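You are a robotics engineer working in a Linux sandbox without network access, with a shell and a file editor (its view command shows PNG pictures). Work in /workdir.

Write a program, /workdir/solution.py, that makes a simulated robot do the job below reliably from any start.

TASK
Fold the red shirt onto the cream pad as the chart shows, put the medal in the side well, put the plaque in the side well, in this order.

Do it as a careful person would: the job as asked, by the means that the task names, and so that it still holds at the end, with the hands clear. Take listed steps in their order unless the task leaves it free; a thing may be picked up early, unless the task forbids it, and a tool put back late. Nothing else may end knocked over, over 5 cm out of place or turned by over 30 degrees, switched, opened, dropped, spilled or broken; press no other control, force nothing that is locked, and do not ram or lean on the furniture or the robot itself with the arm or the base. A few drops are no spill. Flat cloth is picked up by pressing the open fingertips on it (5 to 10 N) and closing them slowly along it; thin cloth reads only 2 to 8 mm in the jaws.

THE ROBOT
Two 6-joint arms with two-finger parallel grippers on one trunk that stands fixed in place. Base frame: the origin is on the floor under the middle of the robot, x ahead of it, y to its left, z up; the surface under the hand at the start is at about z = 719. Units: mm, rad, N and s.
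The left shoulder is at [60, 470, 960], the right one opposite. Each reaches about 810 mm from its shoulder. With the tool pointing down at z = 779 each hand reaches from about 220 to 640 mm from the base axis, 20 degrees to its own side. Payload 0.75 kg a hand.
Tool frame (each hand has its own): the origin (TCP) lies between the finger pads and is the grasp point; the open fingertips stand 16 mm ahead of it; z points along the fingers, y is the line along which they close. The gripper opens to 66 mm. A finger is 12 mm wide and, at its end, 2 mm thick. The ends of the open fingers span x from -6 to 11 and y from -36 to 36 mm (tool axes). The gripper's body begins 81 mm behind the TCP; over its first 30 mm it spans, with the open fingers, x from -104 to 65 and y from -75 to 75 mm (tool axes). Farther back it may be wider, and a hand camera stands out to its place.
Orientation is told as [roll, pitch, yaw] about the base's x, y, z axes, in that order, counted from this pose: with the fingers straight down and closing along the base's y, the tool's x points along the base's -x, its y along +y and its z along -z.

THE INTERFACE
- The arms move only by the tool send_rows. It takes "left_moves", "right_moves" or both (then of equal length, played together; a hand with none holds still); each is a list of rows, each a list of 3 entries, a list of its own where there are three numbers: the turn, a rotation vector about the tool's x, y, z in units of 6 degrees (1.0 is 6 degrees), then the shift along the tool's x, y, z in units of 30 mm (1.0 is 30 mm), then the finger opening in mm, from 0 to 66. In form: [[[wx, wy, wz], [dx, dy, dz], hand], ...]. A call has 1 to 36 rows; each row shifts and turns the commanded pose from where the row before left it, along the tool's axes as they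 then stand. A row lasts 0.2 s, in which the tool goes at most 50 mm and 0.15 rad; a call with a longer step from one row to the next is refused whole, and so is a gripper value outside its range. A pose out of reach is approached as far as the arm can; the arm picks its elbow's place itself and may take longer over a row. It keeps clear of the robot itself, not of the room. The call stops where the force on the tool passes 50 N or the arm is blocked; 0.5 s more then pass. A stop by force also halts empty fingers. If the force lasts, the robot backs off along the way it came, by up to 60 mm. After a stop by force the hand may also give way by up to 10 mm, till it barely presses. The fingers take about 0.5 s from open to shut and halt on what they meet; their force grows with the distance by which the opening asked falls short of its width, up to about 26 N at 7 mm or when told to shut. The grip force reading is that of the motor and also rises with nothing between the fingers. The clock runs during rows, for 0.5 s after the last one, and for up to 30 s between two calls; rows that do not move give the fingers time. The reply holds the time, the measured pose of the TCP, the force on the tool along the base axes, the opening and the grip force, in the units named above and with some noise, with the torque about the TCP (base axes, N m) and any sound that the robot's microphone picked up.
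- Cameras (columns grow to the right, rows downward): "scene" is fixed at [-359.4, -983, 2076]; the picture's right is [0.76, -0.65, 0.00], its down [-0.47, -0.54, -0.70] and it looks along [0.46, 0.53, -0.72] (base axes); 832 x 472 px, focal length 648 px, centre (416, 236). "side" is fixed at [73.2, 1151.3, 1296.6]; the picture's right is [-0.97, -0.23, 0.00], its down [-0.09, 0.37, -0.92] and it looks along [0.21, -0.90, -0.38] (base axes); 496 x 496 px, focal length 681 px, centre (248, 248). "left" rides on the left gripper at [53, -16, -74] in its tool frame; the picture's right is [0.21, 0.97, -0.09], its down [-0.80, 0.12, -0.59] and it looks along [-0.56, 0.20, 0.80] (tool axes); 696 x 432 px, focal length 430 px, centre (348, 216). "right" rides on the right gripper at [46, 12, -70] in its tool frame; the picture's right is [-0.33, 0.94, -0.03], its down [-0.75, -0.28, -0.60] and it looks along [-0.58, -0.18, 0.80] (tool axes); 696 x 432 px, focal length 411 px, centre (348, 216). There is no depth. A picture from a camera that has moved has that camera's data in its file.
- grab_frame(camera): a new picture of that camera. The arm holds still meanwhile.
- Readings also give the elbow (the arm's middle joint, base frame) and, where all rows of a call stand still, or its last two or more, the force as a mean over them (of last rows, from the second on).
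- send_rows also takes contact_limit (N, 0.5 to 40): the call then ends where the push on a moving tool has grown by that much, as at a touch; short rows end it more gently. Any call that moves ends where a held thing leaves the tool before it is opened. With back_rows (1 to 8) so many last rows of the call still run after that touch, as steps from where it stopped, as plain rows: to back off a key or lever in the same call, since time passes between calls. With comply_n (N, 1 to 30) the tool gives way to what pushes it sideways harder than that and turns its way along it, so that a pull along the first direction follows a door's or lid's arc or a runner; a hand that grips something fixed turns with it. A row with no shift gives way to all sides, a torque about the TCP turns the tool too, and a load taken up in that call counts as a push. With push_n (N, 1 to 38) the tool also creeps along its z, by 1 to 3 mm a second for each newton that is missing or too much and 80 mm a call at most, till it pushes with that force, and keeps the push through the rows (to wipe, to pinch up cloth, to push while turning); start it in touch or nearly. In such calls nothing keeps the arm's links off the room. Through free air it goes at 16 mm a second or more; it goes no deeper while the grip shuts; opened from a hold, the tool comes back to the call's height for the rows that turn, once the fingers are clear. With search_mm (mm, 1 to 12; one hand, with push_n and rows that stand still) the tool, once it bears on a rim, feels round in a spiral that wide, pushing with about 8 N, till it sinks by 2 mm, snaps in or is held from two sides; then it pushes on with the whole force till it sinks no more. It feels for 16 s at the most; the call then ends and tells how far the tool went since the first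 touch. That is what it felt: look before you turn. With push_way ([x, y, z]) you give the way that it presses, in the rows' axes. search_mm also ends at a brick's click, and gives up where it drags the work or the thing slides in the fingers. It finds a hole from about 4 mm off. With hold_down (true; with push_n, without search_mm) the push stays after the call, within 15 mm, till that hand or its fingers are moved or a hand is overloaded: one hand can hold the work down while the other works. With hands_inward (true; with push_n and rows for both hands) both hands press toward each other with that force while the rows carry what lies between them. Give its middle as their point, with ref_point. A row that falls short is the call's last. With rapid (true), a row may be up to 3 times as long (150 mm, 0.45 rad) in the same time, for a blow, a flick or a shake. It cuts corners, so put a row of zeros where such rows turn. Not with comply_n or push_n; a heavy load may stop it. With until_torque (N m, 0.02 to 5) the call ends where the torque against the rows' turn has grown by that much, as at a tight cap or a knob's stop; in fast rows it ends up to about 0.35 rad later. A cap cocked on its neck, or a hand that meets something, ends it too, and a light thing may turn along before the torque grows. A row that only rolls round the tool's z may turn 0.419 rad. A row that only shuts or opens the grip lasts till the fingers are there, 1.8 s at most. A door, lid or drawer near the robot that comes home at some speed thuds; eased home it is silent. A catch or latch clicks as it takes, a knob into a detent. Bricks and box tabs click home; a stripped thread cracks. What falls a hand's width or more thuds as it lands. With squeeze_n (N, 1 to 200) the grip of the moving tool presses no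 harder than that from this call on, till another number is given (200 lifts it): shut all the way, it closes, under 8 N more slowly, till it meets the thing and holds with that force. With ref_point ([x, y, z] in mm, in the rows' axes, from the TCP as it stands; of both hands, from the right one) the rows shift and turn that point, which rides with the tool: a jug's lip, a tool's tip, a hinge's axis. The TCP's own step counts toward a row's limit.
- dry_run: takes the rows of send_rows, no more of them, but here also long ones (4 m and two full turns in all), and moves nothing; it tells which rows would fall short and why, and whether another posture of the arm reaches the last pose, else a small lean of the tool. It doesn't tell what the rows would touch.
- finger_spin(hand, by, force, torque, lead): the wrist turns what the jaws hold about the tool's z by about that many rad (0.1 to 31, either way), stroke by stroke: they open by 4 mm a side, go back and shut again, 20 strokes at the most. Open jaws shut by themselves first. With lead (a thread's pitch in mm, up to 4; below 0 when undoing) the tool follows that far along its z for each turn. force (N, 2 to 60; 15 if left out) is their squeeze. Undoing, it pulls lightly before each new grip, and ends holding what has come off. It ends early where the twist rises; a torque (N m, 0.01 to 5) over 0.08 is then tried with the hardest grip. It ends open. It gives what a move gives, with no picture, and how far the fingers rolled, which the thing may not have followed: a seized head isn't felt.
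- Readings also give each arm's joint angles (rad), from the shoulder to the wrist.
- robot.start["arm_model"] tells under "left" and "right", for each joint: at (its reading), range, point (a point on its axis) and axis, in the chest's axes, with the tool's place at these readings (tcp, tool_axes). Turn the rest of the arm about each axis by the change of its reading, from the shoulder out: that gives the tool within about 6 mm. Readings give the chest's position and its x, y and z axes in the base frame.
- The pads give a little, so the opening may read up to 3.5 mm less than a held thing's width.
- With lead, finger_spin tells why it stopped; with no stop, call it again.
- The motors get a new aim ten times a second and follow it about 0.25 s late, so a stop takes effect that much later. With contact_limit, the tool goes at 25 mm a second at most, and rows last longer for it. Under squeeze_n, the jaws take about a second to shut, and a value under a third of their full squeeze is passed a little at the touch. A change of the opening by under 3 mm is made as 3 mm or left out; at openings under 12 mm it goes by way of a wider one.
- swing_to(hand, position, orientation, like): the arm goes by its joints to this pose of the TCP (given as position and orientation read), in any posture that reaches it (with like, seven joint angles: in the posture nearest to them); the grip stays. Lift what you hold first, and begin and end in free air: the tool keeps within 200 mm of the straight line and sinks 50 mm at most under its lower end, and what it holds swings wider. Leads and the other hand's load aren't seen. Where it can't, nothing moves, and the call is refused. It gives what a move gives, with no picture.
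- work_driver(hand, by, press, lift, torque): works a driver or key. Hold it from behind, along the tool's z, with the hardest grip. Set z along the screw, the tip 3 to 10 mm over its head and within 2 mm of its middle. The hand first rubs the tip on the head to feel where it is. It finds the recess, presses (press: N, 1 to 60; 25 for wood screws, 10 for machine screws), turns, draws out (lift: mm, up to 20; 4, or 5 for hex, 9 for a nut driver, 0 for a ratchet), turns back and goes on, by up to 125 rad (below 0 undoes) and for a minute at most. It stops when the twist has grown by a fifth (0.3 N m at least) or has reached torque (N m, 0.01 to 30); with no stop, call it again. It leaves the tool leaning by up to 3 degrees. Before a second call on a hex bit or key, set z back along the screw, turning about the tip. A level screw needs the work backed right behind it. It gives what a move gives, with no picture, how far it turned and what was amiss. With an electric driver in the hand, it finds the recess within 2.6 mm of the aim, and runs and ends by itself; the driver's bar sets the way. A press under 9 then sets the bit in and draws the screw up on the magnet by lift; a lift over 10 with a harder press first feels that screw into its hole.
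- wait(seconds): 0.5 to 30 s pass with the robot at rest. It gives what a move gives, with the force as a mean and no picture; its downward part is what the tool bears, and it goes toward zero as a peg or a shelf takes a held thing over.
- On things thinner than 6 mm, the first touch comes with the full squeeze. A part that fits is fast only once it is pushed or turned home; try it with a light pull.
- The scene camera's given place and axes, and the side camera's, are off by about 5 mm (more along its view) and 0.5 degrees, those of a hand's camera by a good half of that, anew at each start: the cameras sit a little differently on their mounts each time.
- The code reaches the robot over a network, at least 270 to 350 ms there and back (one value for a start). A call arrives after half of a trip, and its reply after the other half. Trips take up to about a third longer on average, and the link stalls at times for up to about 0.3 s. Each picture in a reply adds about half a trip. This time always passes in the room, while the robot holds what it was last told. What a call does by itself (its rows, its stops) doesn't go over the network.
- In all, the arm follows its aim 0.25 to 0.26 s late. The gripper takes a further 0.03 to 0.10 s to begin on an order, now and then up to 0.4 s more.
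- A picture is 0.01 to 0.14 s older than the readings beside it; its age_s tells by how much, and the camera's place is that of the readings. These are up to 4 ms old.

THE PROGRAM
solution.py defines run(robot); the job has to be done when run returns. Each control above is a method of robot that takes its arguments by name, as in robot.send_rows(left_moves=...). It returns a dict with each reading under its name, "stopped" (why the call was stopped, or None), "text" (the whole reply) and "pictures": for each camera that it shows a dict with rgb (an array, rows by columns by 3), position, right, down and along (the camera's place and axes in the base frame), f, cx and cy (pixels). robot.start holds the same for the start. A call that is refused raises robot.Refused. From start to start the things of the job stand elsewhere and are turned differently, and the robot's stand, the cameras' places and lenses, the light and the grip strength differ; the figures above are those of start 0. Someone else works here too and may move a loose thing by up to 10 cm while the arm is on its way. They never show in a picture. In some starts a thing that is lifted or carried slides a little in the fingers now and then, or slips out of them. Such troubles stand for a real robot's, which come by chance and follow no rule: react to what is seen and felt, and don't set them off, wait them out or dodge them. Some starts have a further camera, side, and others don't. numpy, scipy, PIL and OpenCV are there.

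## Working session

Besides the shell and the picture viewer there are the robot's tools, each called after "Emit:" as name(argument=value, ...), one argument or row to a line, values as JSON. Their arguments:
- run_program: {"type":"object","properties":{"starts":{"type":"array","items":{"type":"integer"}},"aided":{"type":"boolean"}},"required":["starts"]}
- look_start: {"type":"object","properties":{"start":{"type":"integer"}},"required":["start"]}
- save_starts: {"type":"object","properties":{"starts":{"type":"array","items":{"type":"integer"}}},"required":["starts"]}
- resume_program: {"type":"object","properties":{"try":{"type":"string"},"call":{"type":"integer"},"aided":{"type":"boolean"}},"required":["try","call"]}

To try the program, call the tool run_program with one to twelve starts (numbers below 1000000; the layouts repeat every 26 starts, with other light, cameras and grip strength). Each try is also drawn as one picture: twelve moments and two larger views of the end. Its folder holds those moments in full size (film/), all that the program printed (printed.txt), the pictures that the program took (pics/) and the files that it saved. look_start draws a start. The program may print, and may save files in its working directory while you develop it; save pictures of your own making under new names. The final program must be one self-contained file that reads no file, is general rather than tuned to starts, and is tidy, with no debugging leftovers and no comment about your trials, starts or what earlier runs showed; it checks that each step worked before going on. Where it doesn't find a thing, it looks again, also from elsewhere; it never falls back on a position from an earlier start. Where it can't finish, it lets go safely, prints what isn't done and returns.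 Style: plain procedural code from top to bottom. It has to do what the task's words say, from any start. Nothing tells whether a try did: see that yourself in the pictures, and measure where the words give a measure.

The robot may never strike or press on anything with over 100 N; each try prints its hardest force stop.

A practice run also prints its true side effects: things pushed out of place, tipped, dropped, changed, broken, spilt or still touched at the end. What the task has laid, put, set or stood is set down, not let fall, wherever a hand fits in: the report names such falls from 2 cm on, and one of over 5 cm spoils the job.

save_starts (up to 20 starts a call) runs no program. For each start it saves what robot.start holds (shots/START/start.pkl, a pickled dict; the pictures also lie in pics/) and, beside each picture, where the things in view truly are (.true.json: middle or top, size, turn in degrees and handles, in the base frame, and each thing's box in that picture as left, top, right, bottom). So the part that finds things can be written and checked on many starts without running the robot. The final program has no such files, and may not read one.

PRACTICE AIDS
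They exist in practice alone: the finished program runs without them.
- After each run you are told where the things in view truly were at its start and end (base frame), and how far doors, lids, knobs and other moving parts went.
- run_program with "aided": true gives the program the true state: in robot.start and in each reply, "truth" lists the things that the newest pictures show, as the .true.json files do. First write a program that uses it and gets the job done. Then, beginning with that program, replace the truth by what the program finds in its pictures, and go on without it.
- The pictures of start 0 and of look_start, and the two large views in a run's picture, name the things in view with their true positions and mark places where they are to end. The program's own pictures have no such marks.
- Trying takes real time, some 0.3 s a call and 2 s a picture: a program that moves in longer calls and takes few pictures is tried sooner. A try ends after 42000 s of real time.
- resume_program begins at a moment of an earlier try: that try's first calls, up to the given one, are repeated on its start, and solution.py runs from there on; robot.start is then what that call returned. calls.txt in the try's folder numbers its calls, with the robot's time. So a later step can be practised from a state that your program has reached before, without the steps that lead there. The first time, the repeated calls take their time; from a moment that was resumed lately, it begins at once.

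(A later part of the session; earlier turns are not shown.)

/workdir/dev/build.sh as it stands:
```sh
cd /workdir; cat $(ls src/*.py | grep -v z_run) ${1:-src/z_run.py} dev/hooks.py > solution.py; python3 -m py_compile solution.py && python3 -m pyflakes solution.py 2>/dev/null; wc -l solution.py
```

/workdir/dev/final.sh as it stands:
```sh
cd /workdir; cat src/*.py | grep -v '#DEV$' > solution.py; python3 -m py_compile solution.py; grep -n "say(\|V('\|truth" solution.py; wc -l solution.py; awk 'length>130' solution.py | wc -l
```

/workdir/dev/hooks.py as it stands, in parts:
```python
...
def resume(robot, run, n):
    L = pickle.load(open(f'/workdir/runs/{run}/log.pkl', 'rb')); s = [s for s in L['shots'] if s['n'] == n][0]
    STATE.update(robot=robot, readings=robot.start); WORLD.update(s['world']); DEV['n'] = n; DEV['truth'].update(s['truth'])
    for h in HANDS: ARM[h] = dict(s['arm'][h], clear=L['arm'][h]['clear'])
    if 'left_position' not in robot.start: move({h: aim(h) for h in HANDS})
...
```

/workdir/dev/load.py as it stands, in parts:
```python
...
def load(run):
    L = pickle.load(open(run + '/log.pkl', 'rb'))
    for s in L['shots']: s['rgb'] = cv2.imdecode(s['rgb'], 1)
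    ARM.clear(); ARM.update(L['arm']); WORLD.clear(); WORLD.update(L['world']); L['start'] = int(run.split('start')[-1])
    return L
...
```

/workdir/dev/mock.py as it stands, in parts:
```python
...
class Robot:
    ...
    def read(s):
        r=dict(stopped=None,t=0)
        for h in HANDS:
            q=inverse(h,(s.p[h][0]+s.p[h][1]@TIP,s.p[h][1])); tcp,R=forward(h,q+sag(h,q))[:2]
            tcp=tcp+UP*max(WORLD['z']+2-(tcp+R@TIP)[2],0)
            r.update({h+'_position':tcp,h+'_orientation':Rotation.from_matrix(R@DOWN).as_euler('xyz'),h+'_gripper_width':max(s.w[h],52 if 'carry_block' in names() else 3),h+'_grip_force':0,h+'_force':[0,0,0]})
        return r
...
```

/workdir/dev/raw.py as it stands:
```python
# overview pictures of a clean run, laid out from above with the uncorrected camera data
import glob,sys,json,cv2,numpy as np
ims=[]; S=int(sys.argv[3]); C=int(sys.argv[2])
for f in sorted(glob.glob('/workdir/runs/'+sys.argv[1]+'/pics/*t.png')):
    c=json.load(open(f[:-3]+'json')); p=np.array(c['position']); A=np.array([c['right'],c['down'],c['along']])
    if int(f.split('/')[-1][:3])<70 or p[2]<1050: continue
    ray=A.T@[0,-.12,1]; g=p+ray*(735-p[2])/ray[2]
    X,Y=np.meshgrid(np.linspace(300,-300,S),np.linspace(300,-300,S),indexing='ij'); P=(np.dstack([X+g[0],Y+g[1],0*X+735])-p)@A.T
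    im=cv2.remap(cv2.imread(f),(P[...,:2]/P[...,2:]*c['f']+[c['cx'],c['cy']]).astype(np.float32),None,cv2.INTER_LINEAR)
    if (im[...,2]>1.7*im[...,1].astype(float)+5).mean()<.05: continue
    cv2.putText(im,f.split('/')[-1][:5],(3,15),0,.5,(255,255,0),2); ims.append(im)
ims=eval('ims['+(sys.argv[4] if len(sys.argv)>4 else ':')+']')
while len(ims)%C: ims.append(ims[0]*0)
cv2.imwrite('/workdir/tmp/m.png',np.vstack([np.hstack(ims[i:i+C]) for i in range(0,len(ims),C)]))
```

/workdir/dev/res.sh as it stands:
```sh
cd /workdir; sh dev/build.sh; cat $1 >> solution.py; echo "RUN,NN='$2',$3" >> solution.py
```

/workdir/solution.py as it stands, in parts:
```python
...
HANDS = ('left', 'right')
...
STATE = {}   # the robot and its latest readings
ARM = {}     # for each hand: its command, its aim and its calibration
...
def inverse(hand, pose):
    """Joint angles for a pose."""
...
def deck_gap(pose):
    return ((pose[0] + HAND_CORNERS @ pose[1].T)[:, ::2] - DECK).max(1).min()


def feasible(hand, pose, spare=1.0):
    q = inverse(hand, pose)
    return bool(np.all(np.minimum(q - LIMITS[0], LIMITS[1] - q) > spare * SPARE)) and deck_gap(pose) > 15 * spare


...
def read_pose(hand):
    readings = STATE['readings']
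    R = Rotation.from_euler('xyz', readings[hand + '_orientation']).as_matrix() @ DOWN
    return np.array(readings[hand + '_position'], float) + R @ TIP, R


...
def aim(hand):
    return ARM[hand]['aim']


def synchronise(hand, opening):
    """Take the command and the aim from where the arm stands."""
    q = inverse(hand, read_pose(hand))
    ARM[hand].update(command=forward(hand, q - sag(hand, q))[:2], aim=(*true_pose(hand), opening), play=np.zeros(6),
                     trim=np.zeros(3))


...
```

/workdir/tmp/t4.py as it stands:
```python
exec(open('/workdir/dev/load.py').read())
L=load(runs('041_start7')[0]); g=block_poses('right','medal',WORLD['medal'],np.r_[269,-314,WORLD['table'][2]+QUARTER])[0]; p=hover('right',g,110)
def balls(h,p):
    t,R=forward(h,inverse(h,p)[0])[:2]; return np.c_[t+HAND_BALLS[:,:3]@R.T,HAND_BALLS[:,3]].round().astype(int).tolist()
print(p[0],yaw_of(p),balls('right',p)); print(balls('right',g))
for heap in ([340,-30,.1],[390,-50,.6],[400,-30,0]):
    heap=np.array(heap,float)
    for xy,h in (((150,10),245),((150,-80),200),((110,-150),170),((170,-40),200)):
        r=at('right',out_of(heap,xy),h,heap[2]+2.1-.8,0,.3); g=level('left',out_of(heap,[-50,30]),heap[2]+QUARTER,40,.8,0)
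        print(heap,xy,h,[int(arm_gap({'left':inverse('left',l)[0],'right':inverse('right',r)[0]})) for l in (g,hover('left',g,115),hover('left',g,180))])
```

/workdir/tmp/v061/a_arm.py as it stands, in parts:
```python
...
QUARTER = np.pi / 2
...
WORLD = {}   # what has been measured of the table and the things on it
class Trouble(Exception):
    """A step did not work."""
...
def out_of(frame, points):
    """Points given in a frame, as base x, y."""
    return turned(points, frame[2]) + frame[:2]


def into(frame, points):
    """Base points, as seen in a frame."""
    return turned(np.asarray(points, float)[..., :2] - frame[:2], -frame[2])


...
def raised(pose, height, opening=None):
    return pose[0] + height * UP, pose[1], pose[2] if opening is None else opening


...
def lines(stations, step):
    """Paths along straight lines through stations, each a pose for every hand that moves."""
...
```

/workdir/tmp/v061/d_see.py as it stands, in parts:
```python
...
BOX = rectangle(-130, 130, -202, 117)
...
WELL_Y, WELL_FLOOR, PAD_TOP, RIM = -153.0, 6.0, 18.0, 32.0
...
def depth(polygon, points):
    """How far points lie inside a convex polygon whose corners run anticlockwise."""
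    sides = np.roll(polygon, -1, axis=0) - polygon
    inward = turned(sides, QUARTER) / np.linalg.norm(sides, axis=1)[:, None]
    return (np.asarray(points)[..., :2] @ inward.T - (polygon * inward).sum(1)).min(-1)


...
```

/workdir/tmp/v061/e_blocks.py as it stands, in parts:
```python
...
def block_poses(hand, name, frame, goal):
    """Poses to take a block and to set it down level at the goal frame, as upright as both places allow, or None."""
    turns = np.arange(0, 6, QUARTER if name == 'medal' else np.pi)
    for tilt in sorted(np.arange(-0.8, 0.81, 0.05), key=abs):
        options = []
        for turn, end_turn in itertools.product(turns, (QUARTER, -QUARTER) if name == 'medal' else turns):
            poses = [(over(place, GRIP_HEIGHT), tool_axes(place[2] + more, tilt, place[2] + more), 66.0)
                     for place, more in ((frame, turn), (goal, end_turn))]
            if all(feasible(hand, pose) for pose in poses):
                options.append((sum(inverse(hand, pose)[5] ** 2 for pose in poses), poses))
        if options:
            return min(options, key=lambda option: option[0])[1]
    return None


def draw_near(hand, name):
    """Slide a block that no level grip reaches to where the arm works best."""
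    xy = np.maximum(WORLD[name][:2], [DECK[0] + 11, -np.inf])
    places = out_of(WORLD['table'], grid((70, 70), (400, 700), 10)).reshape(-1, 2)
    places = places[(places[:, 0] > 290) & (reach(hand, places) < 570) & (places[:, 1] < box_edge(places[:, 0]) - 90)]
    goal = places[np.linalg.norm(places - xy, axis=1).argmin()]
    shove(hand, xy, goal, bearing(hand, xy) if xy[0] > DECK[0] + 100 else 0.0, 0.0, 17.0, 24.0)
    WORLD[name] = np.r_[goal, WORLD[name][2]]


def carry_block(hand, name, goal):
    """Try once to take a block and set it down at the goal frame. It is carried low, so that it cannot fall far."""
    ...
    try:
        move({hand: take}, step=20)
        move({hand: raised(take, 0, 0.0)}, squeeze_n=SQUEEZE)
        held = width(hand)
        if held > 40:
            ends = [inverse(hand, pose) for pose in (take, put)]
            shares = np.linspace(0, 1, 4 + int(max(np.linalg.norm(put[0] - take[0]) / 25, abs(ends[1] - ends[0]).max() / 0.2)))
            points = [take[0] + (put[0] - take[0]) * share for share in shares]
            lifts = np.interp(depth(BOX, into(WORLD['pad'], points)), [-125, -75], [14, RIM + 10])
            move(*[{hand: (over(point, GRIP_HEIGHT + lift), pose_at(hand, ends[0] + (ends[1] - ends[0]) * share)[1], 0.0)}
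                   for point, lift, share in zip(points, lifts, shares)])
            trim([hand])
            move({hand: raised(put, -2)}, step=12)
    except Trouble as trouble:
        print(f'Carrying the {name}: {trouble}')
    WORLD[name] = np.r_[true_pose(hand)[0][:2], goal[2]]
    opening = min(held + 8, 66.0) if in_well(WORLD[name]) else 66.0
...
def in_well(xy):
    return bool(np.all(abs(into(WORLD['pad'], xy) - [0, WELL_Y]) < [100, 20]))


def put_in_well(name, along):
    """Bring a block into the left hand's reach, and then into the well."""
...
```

View /workdir/tmp/m.png

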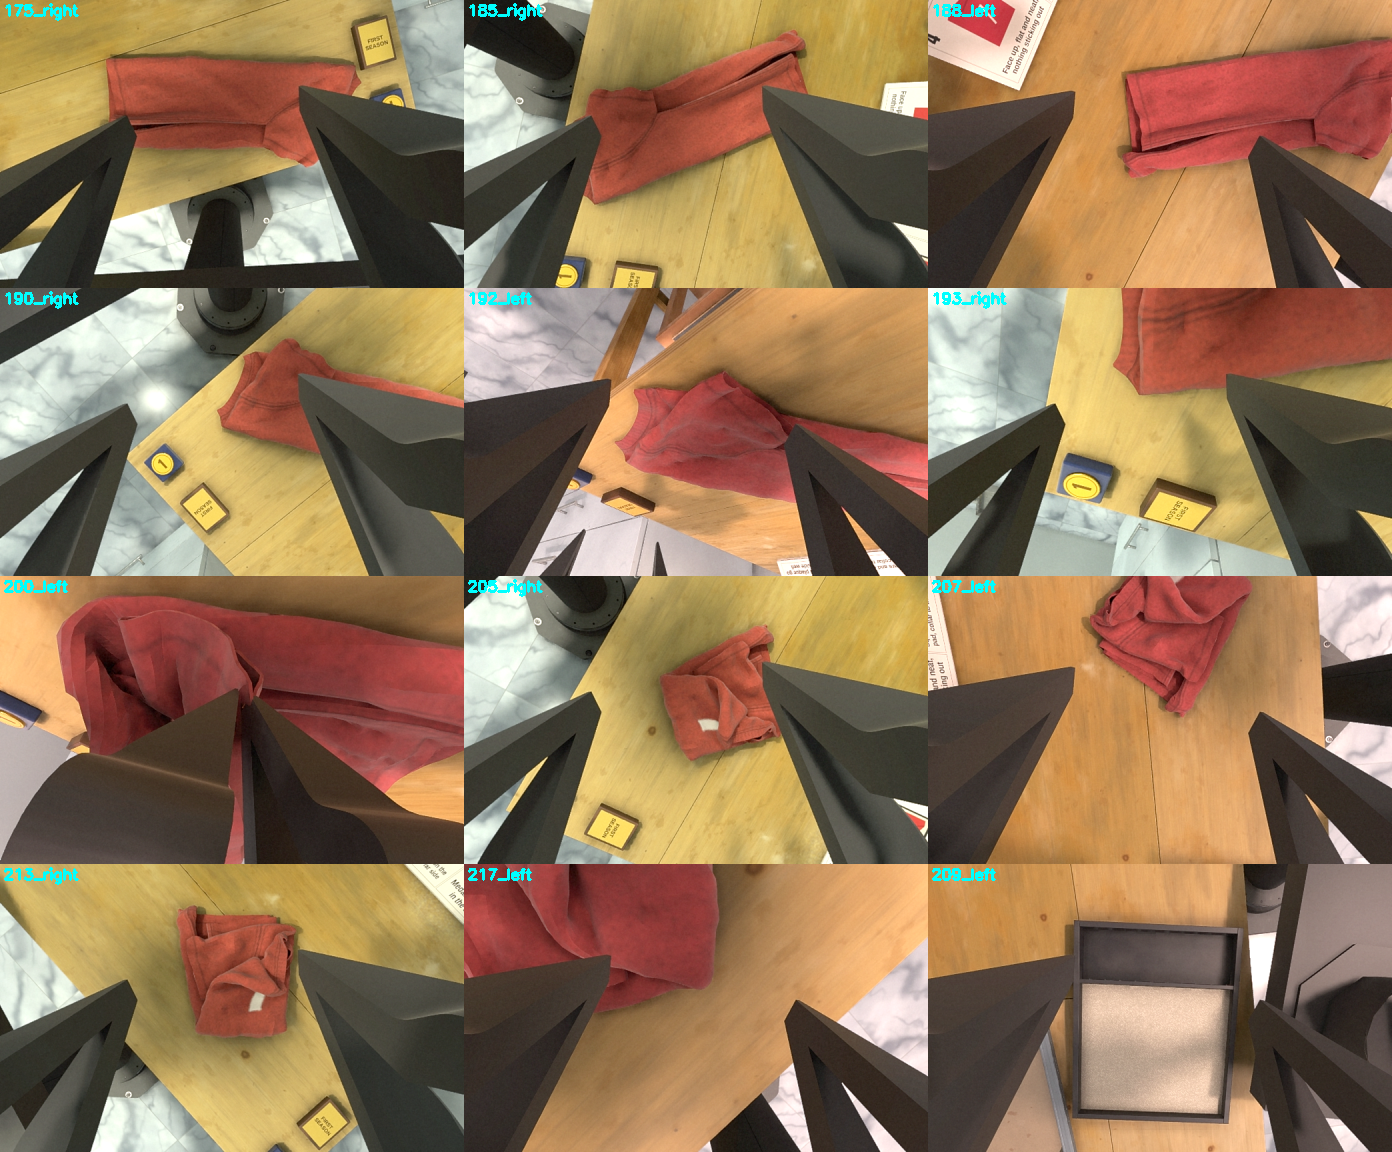

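View /workdir/tmp/m2.png

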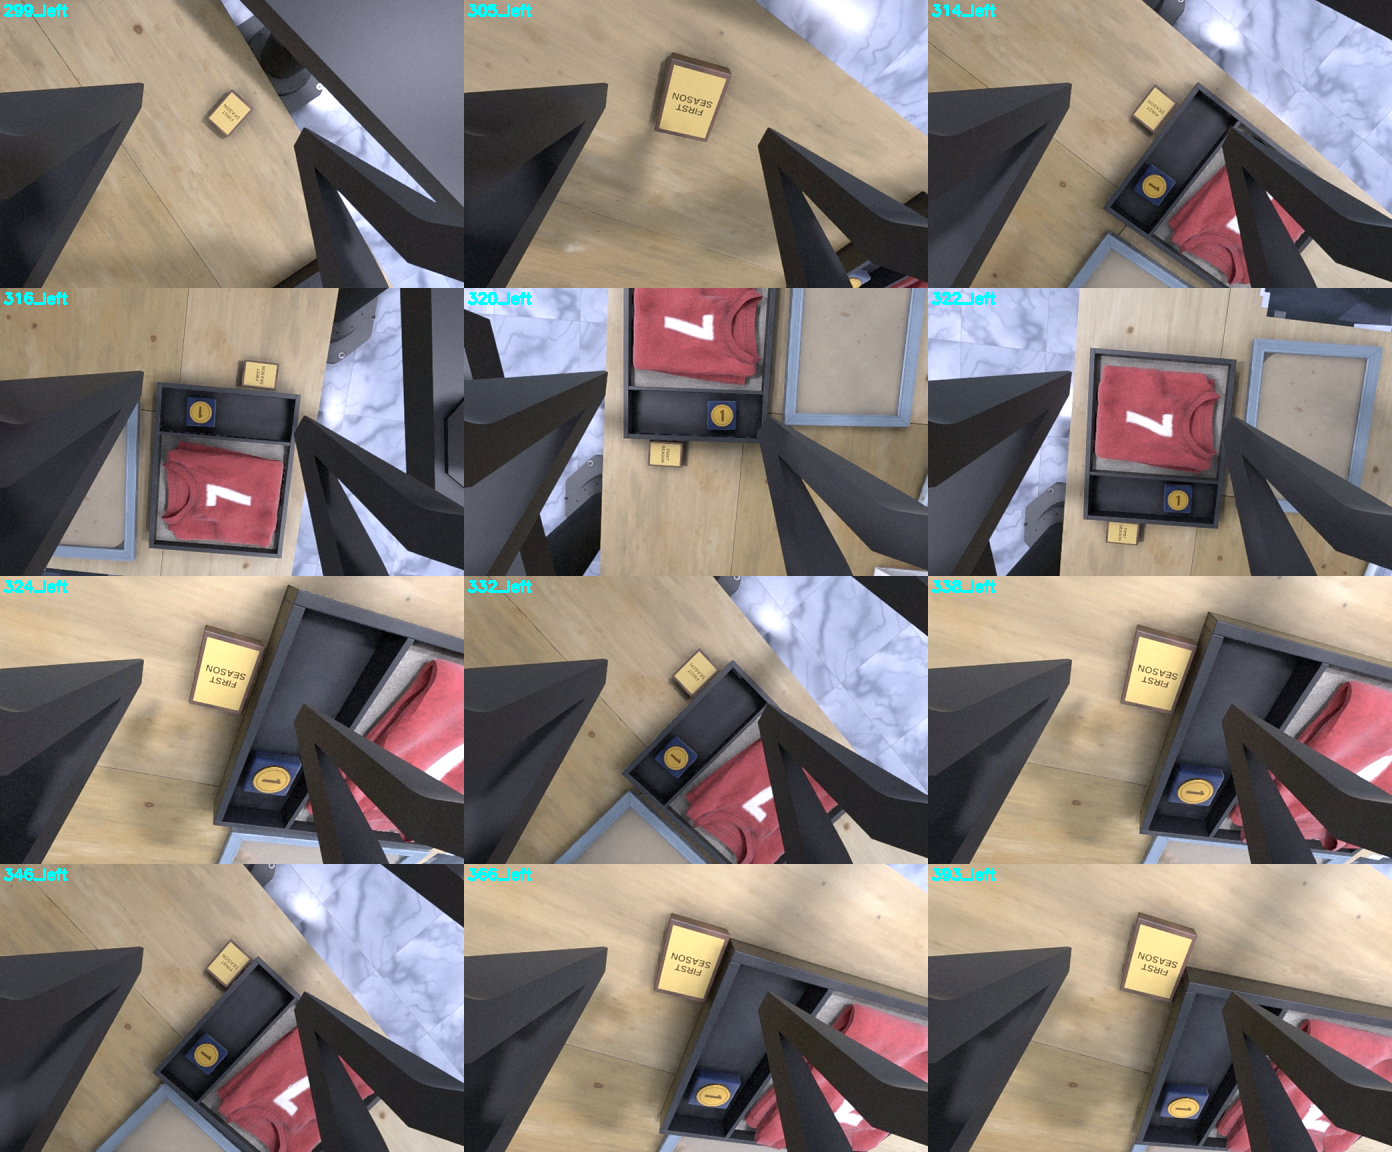

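```bash
cd /workdir && python dev/raw.py 066_start3386 5 300 2:22; grep -h "fold_in_half" runs/061_start488/printed.txt | cut -c1-200 | head -20
```

```text
(no output)
```

View /workdir/tmp/m.png

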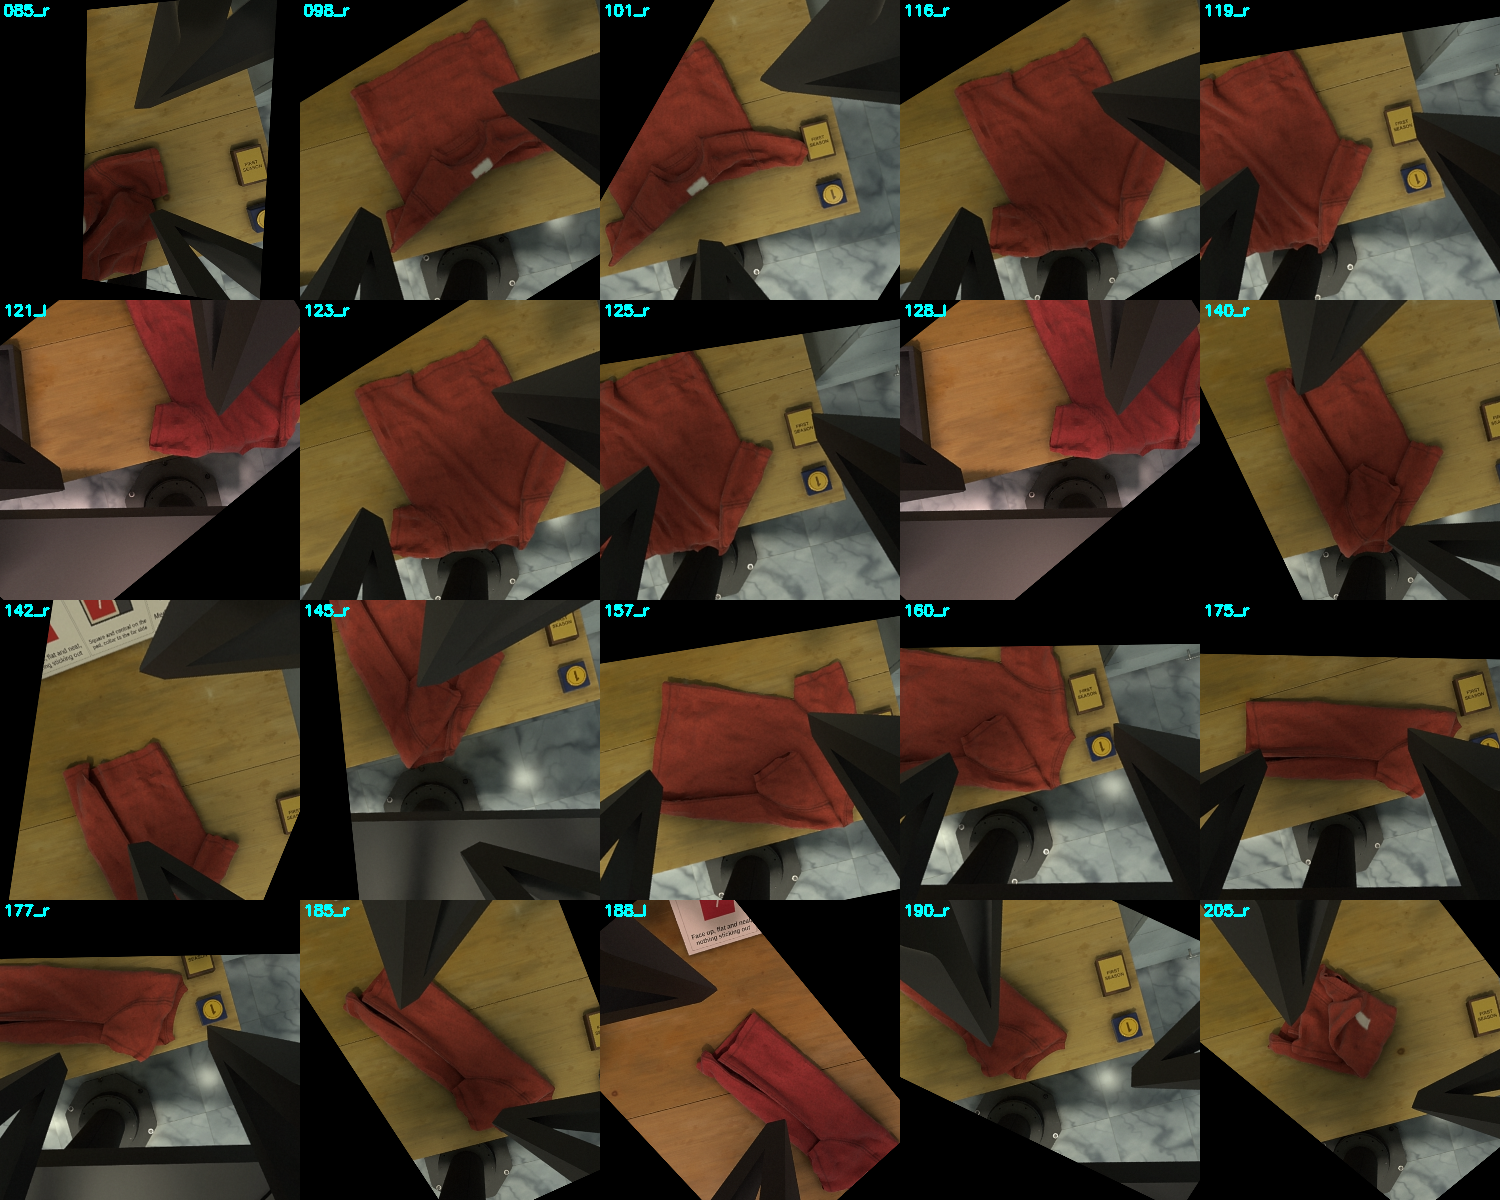

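```bash
cd /workdir && ls runs/061_start488; cat dev/n.py | head -30; f=$(ls runs/061_start488/*.txt | grep -v calls | grep -v printed | head -1); grep -n -A22 "^half" $f | cut -c1-190
```

```text
calls.txt
film
film.png
log.pkl
out.txt
pics
printed.txt
solution.py
import re,glob,sys,itertools,numpy as np
np.set_printoptions(precision=2,suppress=True,linewidth=200)
rows=[]
for r in sorted(sum([glob.glob('/workdir/runs/'+a+'_*') for a in sys.argv[1:]],[])):
    T=open(r+'/out.txt').read()
    if 'onpad' not in T or 'seehem' not in T: continue
    m=re.findall(r'\nhem ([-\d.]+) back ([-\d.]+) height ([-\d.]+) held (\[\[.*?\]\]) (\[\[.*\]\])',T)[-1]
    end,back,h=map(float,m[:3]); held=np.array(eval(m[3])); t1=np.array(eval(m[4]))
    last=lambda k,i=-1: np.array(eval(re.findall('\n'+k+r' .*?(\[\[.*\]\])',T)[i]))
    t0=last('half'); th=last('seehem'); t2=last('square',0); t3=last('packet'); t4=last('onpad')
    f=lambda k:[float(v) for v in k.split()]
    st,size=map(f,re.findall(r'\nhalf \[(.*?)\] \[(.*?)\]',T)[-1]); hd,s0=map(f,re.findall(r'\nheld \[(.*?)\] start \[(.*?)\]',T)[-1])
    l=re.findall(r'\nseehem (.*?)\[\[',T)[-1]; v=f(re.sub(r'[\[\]]',' ',l)); run=int(r.split('/')[-1][:3])
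    sx,sy=(min(v[1]-v[0],14),0) if run<60 else (min(v[2],18),min(v[3],28)) if run==60 else (min(v[2],14),min(v[3],30)-3)
    nh=lambda t:t[4,0]-t[:2,0].mean()-size[0]/2+t0[:2,0].mean(); ny=lambda t:t[4,1]-t[:2,1].mean()
    L=lambda k,i=-1:f(re.findall('\n'+k+r' \[.*?\] (?:[-\d.e]+ )?\[(.*?)\]',T)[i])[0]
    rows.append(dict(start=int(r.split('start')[-1]),d=held[0,0]-held[1,0],h=h,N0=t0[4,1],grip=held[:,0].mean()-t0[4,0],w=size[1],px=s0[0],py=s0[1],shoves=T.count('\nsquare')-1,sx=sx,off=size[0]/2-t0[:2,0].mean(),tx=th[:2,0].mean()-v[0]+size[0]/2-t0[:2,0].mean(),ey=sy-(th[:2,1].mean()-t0[:2,1].mean()),
      nh2=nh(t2),nh3=nh(t3),nh4=nh(t4),L2=L('square',0),L3=L('packet'),L4=L('onpad'),fy=ny(t2)-ny(t0),sh=ny(t3)-ny(t2),tow=ny(t4)-ny(t3),S=ny(t4)-ny(t0)))
D={k:np.array([r[k] for r in rows],float) for k in rows[0]}
print(*['%6s'%k for k in D])
for r in rows: print(*['%6.0f'%v for v in r.values()])
print(*['%6.0f'%v.mean() for v in D.values()]); print(*['%6.1f'%v.std() for v in D.values()])
D['ex']=D['sx']-D['tx']; D['towx']=D['nh4']-D['nh3']; D['shx']=D['nh3']-D['nh2']
for y,c in (('nh2','d h N0 grip w ex sx'),('shx','shoves px py nh2'),('towx','d h N0 w px py nh3 shoves'),('tx','d h N0 grip w off'),('ex','d h N0 grip w off'),('nh4','d h N0 grip w sx tx px py shoves off'),('L4','d h N0 grip w ex px py shoves'),('tow','d h N0 w px py nh3 fy shoves'),('S','d h N0 w px py ey shoves')):
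    print(y,'mean %.1f sd %.1f'%(D[y].mean(),D[y].std()))
    for n in (1,2,3):
        res=[]
        for cc in itertools.combinations(c.split(),n):
            A=np.array([D[k] for k in cc]+[np.ones(len(rows))]).T; w=np.linalg.lstsq(A,D[y],rcond=None)[0]; res.append(((A@w-D[y]).std().round(1),cc,w))
        print('   ',*min(res,key=lambda a:a[0]))
163:half [489.22 -43.22   0.81] [404.63 168.84] [[228.0, 41.0], [169.0, -40.0], [-131.0, 55.0], [-101.0, -33.0], [-207.0, 20.0]]
164-#144 t279 r1069 fold_in_half/pinch/swing | l [231 -66 113] e[-5  1 -2] F[-2  3 -1] w65.8 | r [ 390 -207  114] e[ 0  0 -1] F[1 0 1] w65.8 
165-#145 shot 47 left fold_in_half/pinch/cloth_shift S [[617,150,726],[635,52,728],[359,-100,736],[444,-139,732],[332,-180,715]] top 752
166-shift left [0 0] likeness 0.96 seen 0.97
167-#146 shot 48 right fold_in_half/pinch/cloth_shift S [[617,150,726],[635,52,728],[359,-100,736],[444,-139,732],[332,-180,715]] top 752
168-shift right [ 0 -2] likeness 0.99 seen 0.96
169-#147 t282 r1073 fold_in_half/pinch/touch_down/move | l [ 306 -114   24] e[-1  4 -4] F[-2  5  2] w47.8 | r [ 413 -233   29] e[-2  0  1] F[0 1 0] w47.8 
170-#148 t283 r1086 fold_in_half/pinch/touch_down/move | l [ 311 -123    7] e[ 4 -5  7] F[-2  3  3] w47.8 | r [ 418 -229    4] e[4 4 7] F[-5 -2 14] w47.3 
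171-#149 t286 r1120 fold_in_half/pinch | l [ 312 -123    7] e[ 6 -5  6] F[ 0 -2  2] w3.8 | r [ 422 -227    4] e[7 6 7] F[-1  0 10] w3.4 
172-#150 t288 r1149 fold_in_half/move | l [ 324 -113   80] e[ 6 -3  0] F[ 3 -5 -1] w3.6 | r [ 436 -225   89] e[-1  1 -1] F[-3 -1  0] w3.4 
173-hem 65.0 back -267.3026910254841 height 85.0 held [[-179.0, 81.0], [-189.0, -77.0]] [[113.0, 37.0], [58.0, -44.0], [-121.0, 27.0], [-179.0, -47.0], [-182.0, 10.0]]
174-#151 t290 r1169 fold_in_half/move | l [427 -12  74] e[ 2 -2  0] F[ 3 -4 -2] w3.6 | r [ 543 -120   81] e[-2  4  1] F[-5 -3  1] w3.4 
175-#152 shot 49 left fold_in_half/hem_shift S [[540,64,726],[564,-32,728],[469,-25,737],[495,-119,733],[462,-66,794]] top 810
176-#153 shot 50 right fold_in_half/hem_shift S [[540,64,726],[564,-32,728],[469,-25,737],[495,-119,733],[462,-66,794]] top 810
177-seehem 86.77942973949612 83.91913586633233 [10  0] [ 0.68 -0.33] [ 1. -1.] [[113.0, 37.0], [60.0, -46.0], [-1.0, 27.0], [-51.0, -56.0], [-35.0, 4.0]]
178-#154 t293 r1204 fold_in_half/move | l [496  52  28] e[ 0 -2  6] F[-3  1  2] w3.6 | r [614 -54  24] e[-2  7  2] F[-1  1  2] w3.1 
179-#155 t300 r1289 fold_in_half/move | l [520  77 102] e[ 0 -2  2] F[-1  0 -2] w21.6 | r [640 -32 101] e[0 3 1] F[-1  0 -1] w22.1 
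180-#156 t304 r1291 bring_to_box/see_packet/shoot_cloth/look/swing | r [447 -67 345] e[ 1  1 -3] F[2 3 1] w66.0 | l [328 422 288] e[-2  2  0] F[ 2 -1  0] w21.6 
181-#157 shot 51 right bring_to_box/see_packet/shoot_cloth/look S [[545,76,726],[585,-21,716],[503,13,721],[541,-74,732],[559,34,730]] top 763
182-square [512.18 -35.29   0.86] [194.78 187.38] [[106.0, 48.0], [58.0, -46.0], [31.0, 39.0], [-10.0, -47.0], [83.0, 10.0]]
183-#158 t307 r1293 bring_to_box/shove/swing | r [514 -33 113] e[2 3 5] F[-2 -2  0] w66.0 | l [327 422 288] e[-3  2  0] F[2 0 0] w21.6 
184-#159 t308 r1296 bring_to_box/shove/touch_down/move | r [511 -35  37] e[-1  1  1] F[-1  1  1] w66.0 
185-#160 t309 r1308 bring_to_box/shove/touch_down/move | r [513 -33  11] e[1 2 5] F[-4 -5  4] w66.0 
```

```bash
cd /workdir && cat > dev/w.py <<'E'
import re,glob,sys,numpy as np
rows=[]
f=lambda k:[float(v) for v in k.split()]
for r in sorted(sum([glob.glob('/workdir/runs/'+a+'_*') for a in sys.argv[1:]],[])):
    try: T=open(r+'/out.txt').read()
    except: continue
    if '\nhalf' not in T: continue
    DB=eval(re.findall(r'\nfar .*?D,B (\[\[.*?\]\])',T)[-1])
    st,size=map(f,re.findall(r'\nhalf \[(.*?)\] \[(.*?)\]',T)[-1])
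    w=re.findall(r'fold_in_half/pinch \| l .*? w([\d.]+) \| r .*? w([\d.]+)',T)
    m=re.findall(r'\nhem .*? held (\[\[.*?\]\])',T)
    o=re.findall(r'\nonpad \[.*?\] [-\d.e]+ \[(.*?)\]',T)
    p=re.findall(r'sticks out by (\d+)',open(r+'/printed.txt').read())
    sl=re.findall(r'\nsleeve (\[\[.*?\]\])',T)[-1]; fl=re.findall(r'\npull .*?\[(.*?)\]',T)[-1]
    s=int(r.split('start')[-1])
    rows.append((DB[1][0],r.split('/')[-1],s%26,DB,round(size[1]),w,m[-1:] ,o and np.round(f(o[-1])).tolist(),p,np.round(f(fl)).tolist()))
for r in sorted(rows): print(*[str(x).replace('.0','').replace("'",'').replace(', ',',') for x in r[1:]])
E
python dev/w.py 057 058 059 060 061
```

```text
059_start444 2 [[238,0],[306,-306]] 166 [(3.4,2.2)] [[[-164,72],[-199,-74]]] [207,186] [11] [82,148]
059_start459 17 [[223,-0],[320,-322]] 153 [(5.9,2.6)] [[[-162,77],[-201,-70]]] [201,175] [21] [82,174]
057_start419 3 [[228,0],[321,-329]] 155 [(0,3.4)] [[[-203,70],[-197,-68]]] [212,170] [9] [82,168]
061_start488 20 [[199,-0],[322,-297]] 169 [(3.8,3.4)] [[[-179,81],[-189,-77]]] [200,205] [29] [82,159]
057_start436 20 [[237,-0],[326,-330]] 154 [(4,3.6)] [[[-193,72],[-201,-73]]] [218,167] [13] [82,163]
061_start471 3 [[237,0],[326,-323]] 152 [(2.2,2.2)] [[[-201,71],[-199,-69]]] [209,164] [7] [82,166]
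057_start432 16 [[219,0],[328,-316]] 168 [(1.8,3.2)] [[[-195,75],[-187,-74]]] [207,183] [11] [82,161]
059_start457 15 [[221,0],[329,-321]] 166 [(2.3,3.1)] [[[-188,80],[-196,-76]]] [212,182] [8] [82,163]
057_start438 22 [[227,0],[330,-325]] 158 [(1.9,3.9)] [[[-194,73],[-201,-68]]] [214,172] [7] [82,161]
060_start492 24 [[225,-0],[330,-323]] 164 [(2.7,3.3)] [[[-172,82],[-198,-79]]] [213,182] [8] [82,160]
061_start478 10 [[218,0],[331,-312]] 164 [(2.7,4.5)] [[[-189,73],[-202,-77]]] [219,176] [7] [82,163]
057_start428 12 [[225,0],[332,-327]] 153 [(2.2,3.1)] [[[-189,74],[-201,-75]]] [225,169] [10] [82,160]
060_start469 1 [[228,0],[332,-312]] 163 [(2.1,3.8)] [[[-192,74],[-205,-78]]] [206,182] [5] [82,164]
057_start430 14 [[229,-0],[333,-335]] 165 [(1.9,3.2)] [[[-183,73],[-202,-76]]] [221,175] [11] [82,157]
059_start443 1 [[231,-0],[333,-331]] 170 [(1.9,3.4)] [[[-188,70],[-197,-73]]] [196,196] [8] [82,164]
059_start463 21 [[239,-0],[333,-319]] 166 [(1.9,4)] [[[-183,80],[-200,-78]]] [214,180] [11] [81,161]
060_start474 6 [[222,0],[333,-323]] 160 [(4.1,3.5)] [[[-181,73],[-202,-72]]] [211,189] [13] [82,174]
060_start489 21 [[231,-0],[333,-334]] 154 [(3,4)] [[[-188,66],[-206,-72]]] [212,165] [9] [82,164]
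061_start483 15 [[210,-0],[333,-324]] 156 [(4.2,3.6)] [[[-189,69],[-200,-75]]] [210,167] [6] [82,164]
061_start490 22 [[217,-0],[333,-321]] 152 [(0,2.1)] [[[-195,70],[-205,-64]]] [206,163] [7] [82,162]
061_start482 14 [[237,0],[335,-329]] 169 [(2.3,2.9)] [[[-189,76],[-195,-78]]] [206,182] [7] [82,161]
061_start481 13 [[219,-0],[336,-321]] 165 [(3.2,3.5)] [[[-179,76],[-206,-75]]] [212,180] [4] [82,164]
061_start480 12 [[243,0],[337,-321]] 158 [(1.8,2.2)] [[[-192,70],[-207,-72]]] [209,169] [7] [82,162]
057_start422 6 [[220,0],[338,-324]] 144 [(1.9,4.9)] [[[-184,63],[-206,-65]]] [206,168] [17] [82,173]
061_start472 4 [[224,-0],[339,-319]] 161 [(2,4.4)] [[[-188,78],[-206,-76]]] [207,179] [13] [82,160]
057_start421 5 [[218,-0],[342,-316]] 162 [(2.7,3.7)] [[[-186,80],[-200,-77]]] [206,184] [8] [82,165]
059_start446 4 [[225,0],[342,-317]] 171 [(2.4,3.6)] [[[-189,74],[-198,-78]]] [219,186] [11] [82,162]
059_start461 19 [[229,-0],[342,-324]] 163 [(2,2.8)] [[[-186,76],[-204,-77]]] [204,182] [9] [82,161]
059_start453 11 [[231,0],[343,-324]] 164 [(3.1,3.2)] [[[-189,76],[-205,-79]]] [210,196] [15] [82,162]
060_start476 8 [[223,0],[343,-321]] 170 [(5.6,4.7)] [[[-184,77],[-197,-81]]] [209,188] [9] [82,162]
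057_start426 10 [[227,0],[344,-316]] 155 [(2.4,3.1)] [[[-182,68],[-202,-72]]] [211,172] [7] [82,170]
060_start479 11 [[233,0],[345,-312]] 172 [(3.9,2.7)] [[[-184,80],[-201,-80]]] [203,193] [25] [82,167]
059_start455 13 [[239,0],[346,-321]] 170 [(1.9,3.4)] [[[-184,76],[-204,-79]]] [214,180] [7] [82,164]
060_start468 0 [[230,0],[346,-315]] 160 [(1.9,6.8)] [[[-189,77],[-207,-71]]] [209,169] [10] [82,164]
060_start475 7 [[235,0],[346,-318]] 174 [(1.7,3.4)] [[[-186,85],[-200,-80]]] [212,204] [19] [82,163]
061_start486 18 [[208,0],[346,-311]] 169 [(3.3,3.3)] [[[-189,84],[-201,-79]]] [210,184] [13] [82,162]
061_start473 5 [[219,-0],[347,-303]] 164 [(2.5,2.5)] [[[-194,77],[-209,-75]]] [213,176] [8] [82,159]
057_start416 0 [[218,0],[348,-299]] 166 [(2.4,4.2)] [[[-183,79],[-201,-75]]] [201,182] [15] [82,163]
059_start466 24 [[219,-0],[348,-309]] 165 [(4,4.5)] [[[-179,82],[-203,-73]]] [206,179] [16] [82,165]
057_start425 9 [[234,0],[350,-313]] 166 [(3.4,4.2)] [[[-184,73],[-203,-75]]] [212,176] [15] [82,161]
060_start485 17 [[233,-0],[350,-314]] 165 [(2.7,2.9)] [[[-186,73],[-209,-76]]] [210,179] [14] [82,172]
059_start449 7 [[239,0],[351,-321]] 175 [(0,3.1)] [[[-176,77],[-204,-80]]] [208,198] [11] [82,164]
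061_start487 19 [[220,0],[351,-315]] 168 [(2.1,3.2)] [[[-189,81],[-202,-77]]] [219,179] [10] [82,161]
057_start440 24 [[247,0],[352,-306]] 169 [(2.7,3.4)] [[[-184,75],[-204,-82]]] [217,178] [7] [82,167]
060_start477 9 [[249,-0],[352,-327]] 165 [(4.2,4.5)] [[[-176,80],[-204,-76]]] [215,176] [15] [82,163]
060_start484 16 [[223,0],[352,-315]] 162 [(2.2,4.3)] [[[-188,81],[-206,-73]]] [211,194] [20] [82,165]
060_start470 2 [[231,0],[359,-313]] 162 [(2.3,2.3)] [[[-182,81],[-205,-74]]] [206,183] [20] [82,163]
```

```bash
cd /workdir && sh dev/final.sh && cat >> solution.py <<'E'

def run(robot):
    print(robot.start['text'])
    STATE.update(robot=robot, readings=robot.start)
    for h in HANDS:
        ARM[h] = dict(error=np.zeros(12)); synchronise(h, 0.0)
    print(inverse('left', read_pose('left')), deck_gap(read_pose('left')), feasible('left', aim('left'), 0.5))
    R = read_pose('left')[1]
    for d in ([0,0,0],[0,0,20],[20,0,0],[0,20,0],[0,-20,0],[-20,0,0]):
        print(d, robot.dry_run(left_moves=[[[0,0,0],(R.T@d/30).tolist(),0]])['text'][:400])
E
```

```text
1450 solution.py
0
```

Emit:
resume_program(
  try="066_start3386",
  call=188,
)

```text
start 3386: the program ran to its end; ended at 369 s after 6 calls; force stops 0; side effects: shirt is still touched; picture: runs/067_start3386/film.png
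truly, at the start (base frame, mm): red shirt middle [445.0, 117.0, 748.0], its own corners (two of the hem, then the upper outer ends) [[394.0, 96.0, 729.0], [450.0, 122.0, 728.0], [475.0, 53.0, 727.0], [407.0, 234.0, 727.0]], the middle of its top edge [493.0, 150.0, 728.0], 22% lying open; medal middle [609.0, -136.0, 736.0], turned -73.0 degrees; side well top [348.0, 410.0, 732.0], turned -85.0 degrees; plaque middle [501.0, -168.0, 734.0], turned 25.0 degrees; shadow box middle [339.0, 520.0, 742.0], turned -85.0 degrees
truly, at the end (base frame, mm): red shirt middle [510.0, -16.0, 747.0], its own corners (two of the hem, then the upper outer ends) [[522.0, 133.0, 738.0], [533.0, 89.0, 739.0], [490.0, 88.0, 749.0], [531.0, -81.0, 743.0]], the middle of its top edge [587.0, -32.0, 763.0], 24% lying open; medal middle [432.0, -342.0, 736.0], turned 106.0 degrees; side well top [348.0, 410.0, 732.0], turned -85.0 degrees; plaque middle [538.0, -316.0, 734.0], turned -76.0 degrees; long divider middle [532.0, -125.0, 398.0], turned -76.0 degrees; short divider middle [570.0, -115.0, 398.0], turned -76.0 degrees; oak box frame middle [547.0, 124.0, 398.0], turned -76.0 degrees; long divider middle [608.0, -106.0, 398.0], turned -76.0 degrees; grey work board middle [529.0, 120.0, 386.0], turned -76.0 degrees
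truly, parts that move: white frame strut turns from 0 (shut) to 38 (open) degrees: 38.4 at the start, 38.4 to 38.4 on the way, 38.4 at the end
t: 366.7
left_position: [433.1, -18.2, 790.8]
left_orientation: [0.023, 0.328, 2.305]
left_force: [2.7, -5.0, -2.3]
left_torque: [0.01, 0.03, 0.0]
left_gripper_width: 6.5
left_grip_force: 6.8
left_joint angles: [0.92, 0.911, 0.0, 1.061, -0.005, 0.841, -3.06]
left_elbow: [226.0, 252.0, 1097.0]
left hand out of reach, approached as far as the arm can: row 1 (row 1: joint 6 at its end (1 is at the shoulder); short by 51.0 mm and 0.175 rad)
right_position: [331.3, -422.2, 1013.1]
right_orientation: [-0.039, -0.003, 0.251]
right_force: [1.9, 0.4, 0.2]
right_torque: [-0.02, -0.06, -0.01]
right_gripper_width: 65.5
right_grip_force: 0.0
right_joint angles: [0.202, -0.265, 0.0, 2.012, -0.038, 1.391, -0.044]
right_elbow: [39.0, -474.1, 1264.9]
left joints allow a turn about the tool's z of: [0.0, -6.109]
chest position: [0.2, -0.0, 960.2]
chest axes: [[1.0, 0.0, 0.0], [0.0, 1.0, 0.0], [0.0, 0.0, 1.0]]
[-0.91946374  0.90925299  1.06170075  0.00501448  0.84188931  3.05980841] 161.0888077972885 False
[0, 0, 0] every row is in reach
[0, 0, 20] every row is in reach
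[20, 0, 0] every row is in reach
[0, 20, 0] every row is in reach
[0, -20, 0] every row is in reach
[-20, 0, 0] every row is in reach
```

```bash
cd /workdir && python - <<'E'
s=open('src/e_blocks.py').read()
s=s.replace('''    turns = np.arange(0, 6, QUARTER if name == 'medal' else np.pi)
    for tilt''','''    if depth(BOX, into(WORLD['pad'], frame)) > -60 and not in_well(frame):   # the box is in the fingers' way
        return None
    turns = np.arange(0, 6, QUARTER if name == 'medal' else np.pi)
    for tilt''')
s=s.replace('"""Slide a block that no level grip reaches to where the arm works best."""','"""Slide a block that no level grip reaches to a free place where the arm works best."""')
s=s.replace('[14, RIM + 10])','[14, RIM + 13])')
open('src/e_blocks.py','w').write(s)
open('tmp/t4.py','w').write('''
move0 = move
DROP = []
def move(*stations, **kw):
    if DROP and len(stations) > 5 and 'left' in stations[0] and stations[0]['left'][2] == 0 and in_well(stations[-1]['left'][0]):
        d = DROP.pop()
        path = lines(stations, 3)['left']
        k = next(k for k, p in enumerate(path) if into(WORLD['pad'], p[0])[1] + 202 > d)
        move0(*[{'left': p} for p in path[:k:8] + [path[k]]])
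        move0({'left': raised(path[k], 0, 66.0)})
        raise Trouble('dropped at %d' % d)
    move0(*stations, **kw)

def where(tag, name):
    print(tag, [(t['name'], t.get('middle'), t.get('turn')) for t in DEV['truth'].values() if t['name'] in (name, 'shadow box')], into(WORLD['pad'], DEV['truth'][name]['middle']).round())

def run0(robot):
    resume(robot, RUN, NN)
    for name, along, ds in TESTS:
        for d in ds:
            DROP[:] = [d]
            try: put_in_well(name, along)
            except Trouble as t: print(t); where('FAILED', name); break
            where('after %d' % d, name)
            carry_block('left', name, np.r_[out_of(WORLD['pad'], [along * 1.3, -340]), WORLD['pad'][2]])
TESTS = [('medal', 50, [-28, -15, 25, 12, -5, 5]), ('plaque', -45, [-28, -15, 25, 12, -5, 5])]
''')
E
sh dev/res.sh tmp/t4.py 060_start484 210; python - <<'E'
import pickle
L=pickle.load(open('/workdir/runs/060_start484/log.pkl','rb'))
print({k:L['truth'][k] for k in ('medal','plaque','side well')})
E
```

```text
1530 solution.py
{'medal': {'name': 'medal', 'centre': [525.0, 306.0, 743.0], 'size': [51.0, 51.0, 20.0], 'yaw': -95.0, 'tilt': 0, 'foot_top_z': [733.0, 753.0]}, 'plaque': {'name': 'plaque', 'centre': [426.0, 316.0, 742.0], 'size': [51.0, 68.0, 18.0], 'yaw': -95.0, 'tilt': 0, 'foot_top_z': [733.0, 751.0]}, 'side well': {'name': 'side well', 'top': [475.0, 310.0, 733.0], 'size': [76.0, 238.0], 'yaw': -95.0}}
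```

```bash
cd /workdir && python - <<'E'
s=open('tmp/t4.py').read()
a=s.index("    print(tag, [("); b=s.index("\n",a)
s=s[:a]+"    t = DEV['truth'][name]; print(tag, name, into(WORLD['pad'], t['centre']).round(), t['centre'][2], 'tilt', t['tilt'], 'well', DEV['truth']['side well']['top'], 'call', DEV['n'])"+s[b:]
open('tmp/t4.py','w').write(s)
E
sh dev/res.sh tmp/t4.py 060_start484 210
```

```text
1530 solution.py
```

Emit:
resume_program(
  try="060_start484",
  call=210,
  aided=true,
)

```text
start 484: the program ran to its end; ended at 899 s after 257 calls; force stops 0; side effects: shadow box was pushed out of place; shadow pad was pushed out of place; picture: runs/068_start484/film.png
truly, at the start (base frame, mm): red shirt middle [462.0, 2.0, 749.0], its own corners (two of the hem, then the upper outer ends) [[413.0, -24.0, 730.0], [466.0, 8.0, 729.0], [499.0, -58.0, 728.0], [412.0, 114.0, 728.0]], the middle of its top edge [506.0, 39.0, 729.0], 22% lying open; medal middle [363.0, -279.0, 737.0], turned -119.0 degrees; plaque middle [519.0, -271.0, 736.0], turned -77.0 degrees
truly, at the end (base frame, mm): red shirt middle [420.0, 134.0, 757.0], its own corners (two of the hem, then the upper outer ends) [[491.0, 80.0, 753.0], [457.0, -6.0, 768.0], [456.0, 194.0, 753.0], [455.0, 98.0, 758.0]], the middle of its top edge [513.0, 79.0, 755.0], 29% lying open; medal middle [397.0, -16.0, 743.0], turned -28.0 degrees; side well top [351.0, 25.0, 733.0], turned -120.0 degrees; plaque middle [415.0, -467.0, 736.0], turned -94.0 degrees; shadow box middle [406.0, 121.0, 743.0], turned -120.0 degrees; pad middle [428.0, 159.0, 741.0]; spray bottle middle [646.0, -724.0, 1002.0], turned -62.0 degrees
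Carrying the medal: dropped at -28
after -28 medal [  51. -151.] 743.0 tilt 0 well [475.0, 309.0, 733.0] call 273
Carrying the medal: dropped at -15
after -15 medal [  49. -150.] 743.0 tilt 0 well [475.0, 309.0, 733.0] call 325
Carrying the medal: a move was stopped in row 7 (left hand): the held thing left the tool; the commanded pose is now the measured one
after 25 medal [  50. -156.] 745.0 tilt 5 well [475.0, 309.0, 733.0] call 365
Carrying the medal: dropped at 12
after 12 medal [  64. -166.] 743.0 tilt 0 well [490.0, 205.0, 733.0] call 419
after -5 medal [  68. -169.] 743.0 tilt 0 well [439.0, 104.0, 733.0] call 443
after 5 medal [  70. -169.] 743.0 tilt 0 well [351.0, 25.0, 733.0] call 467
crashed
```

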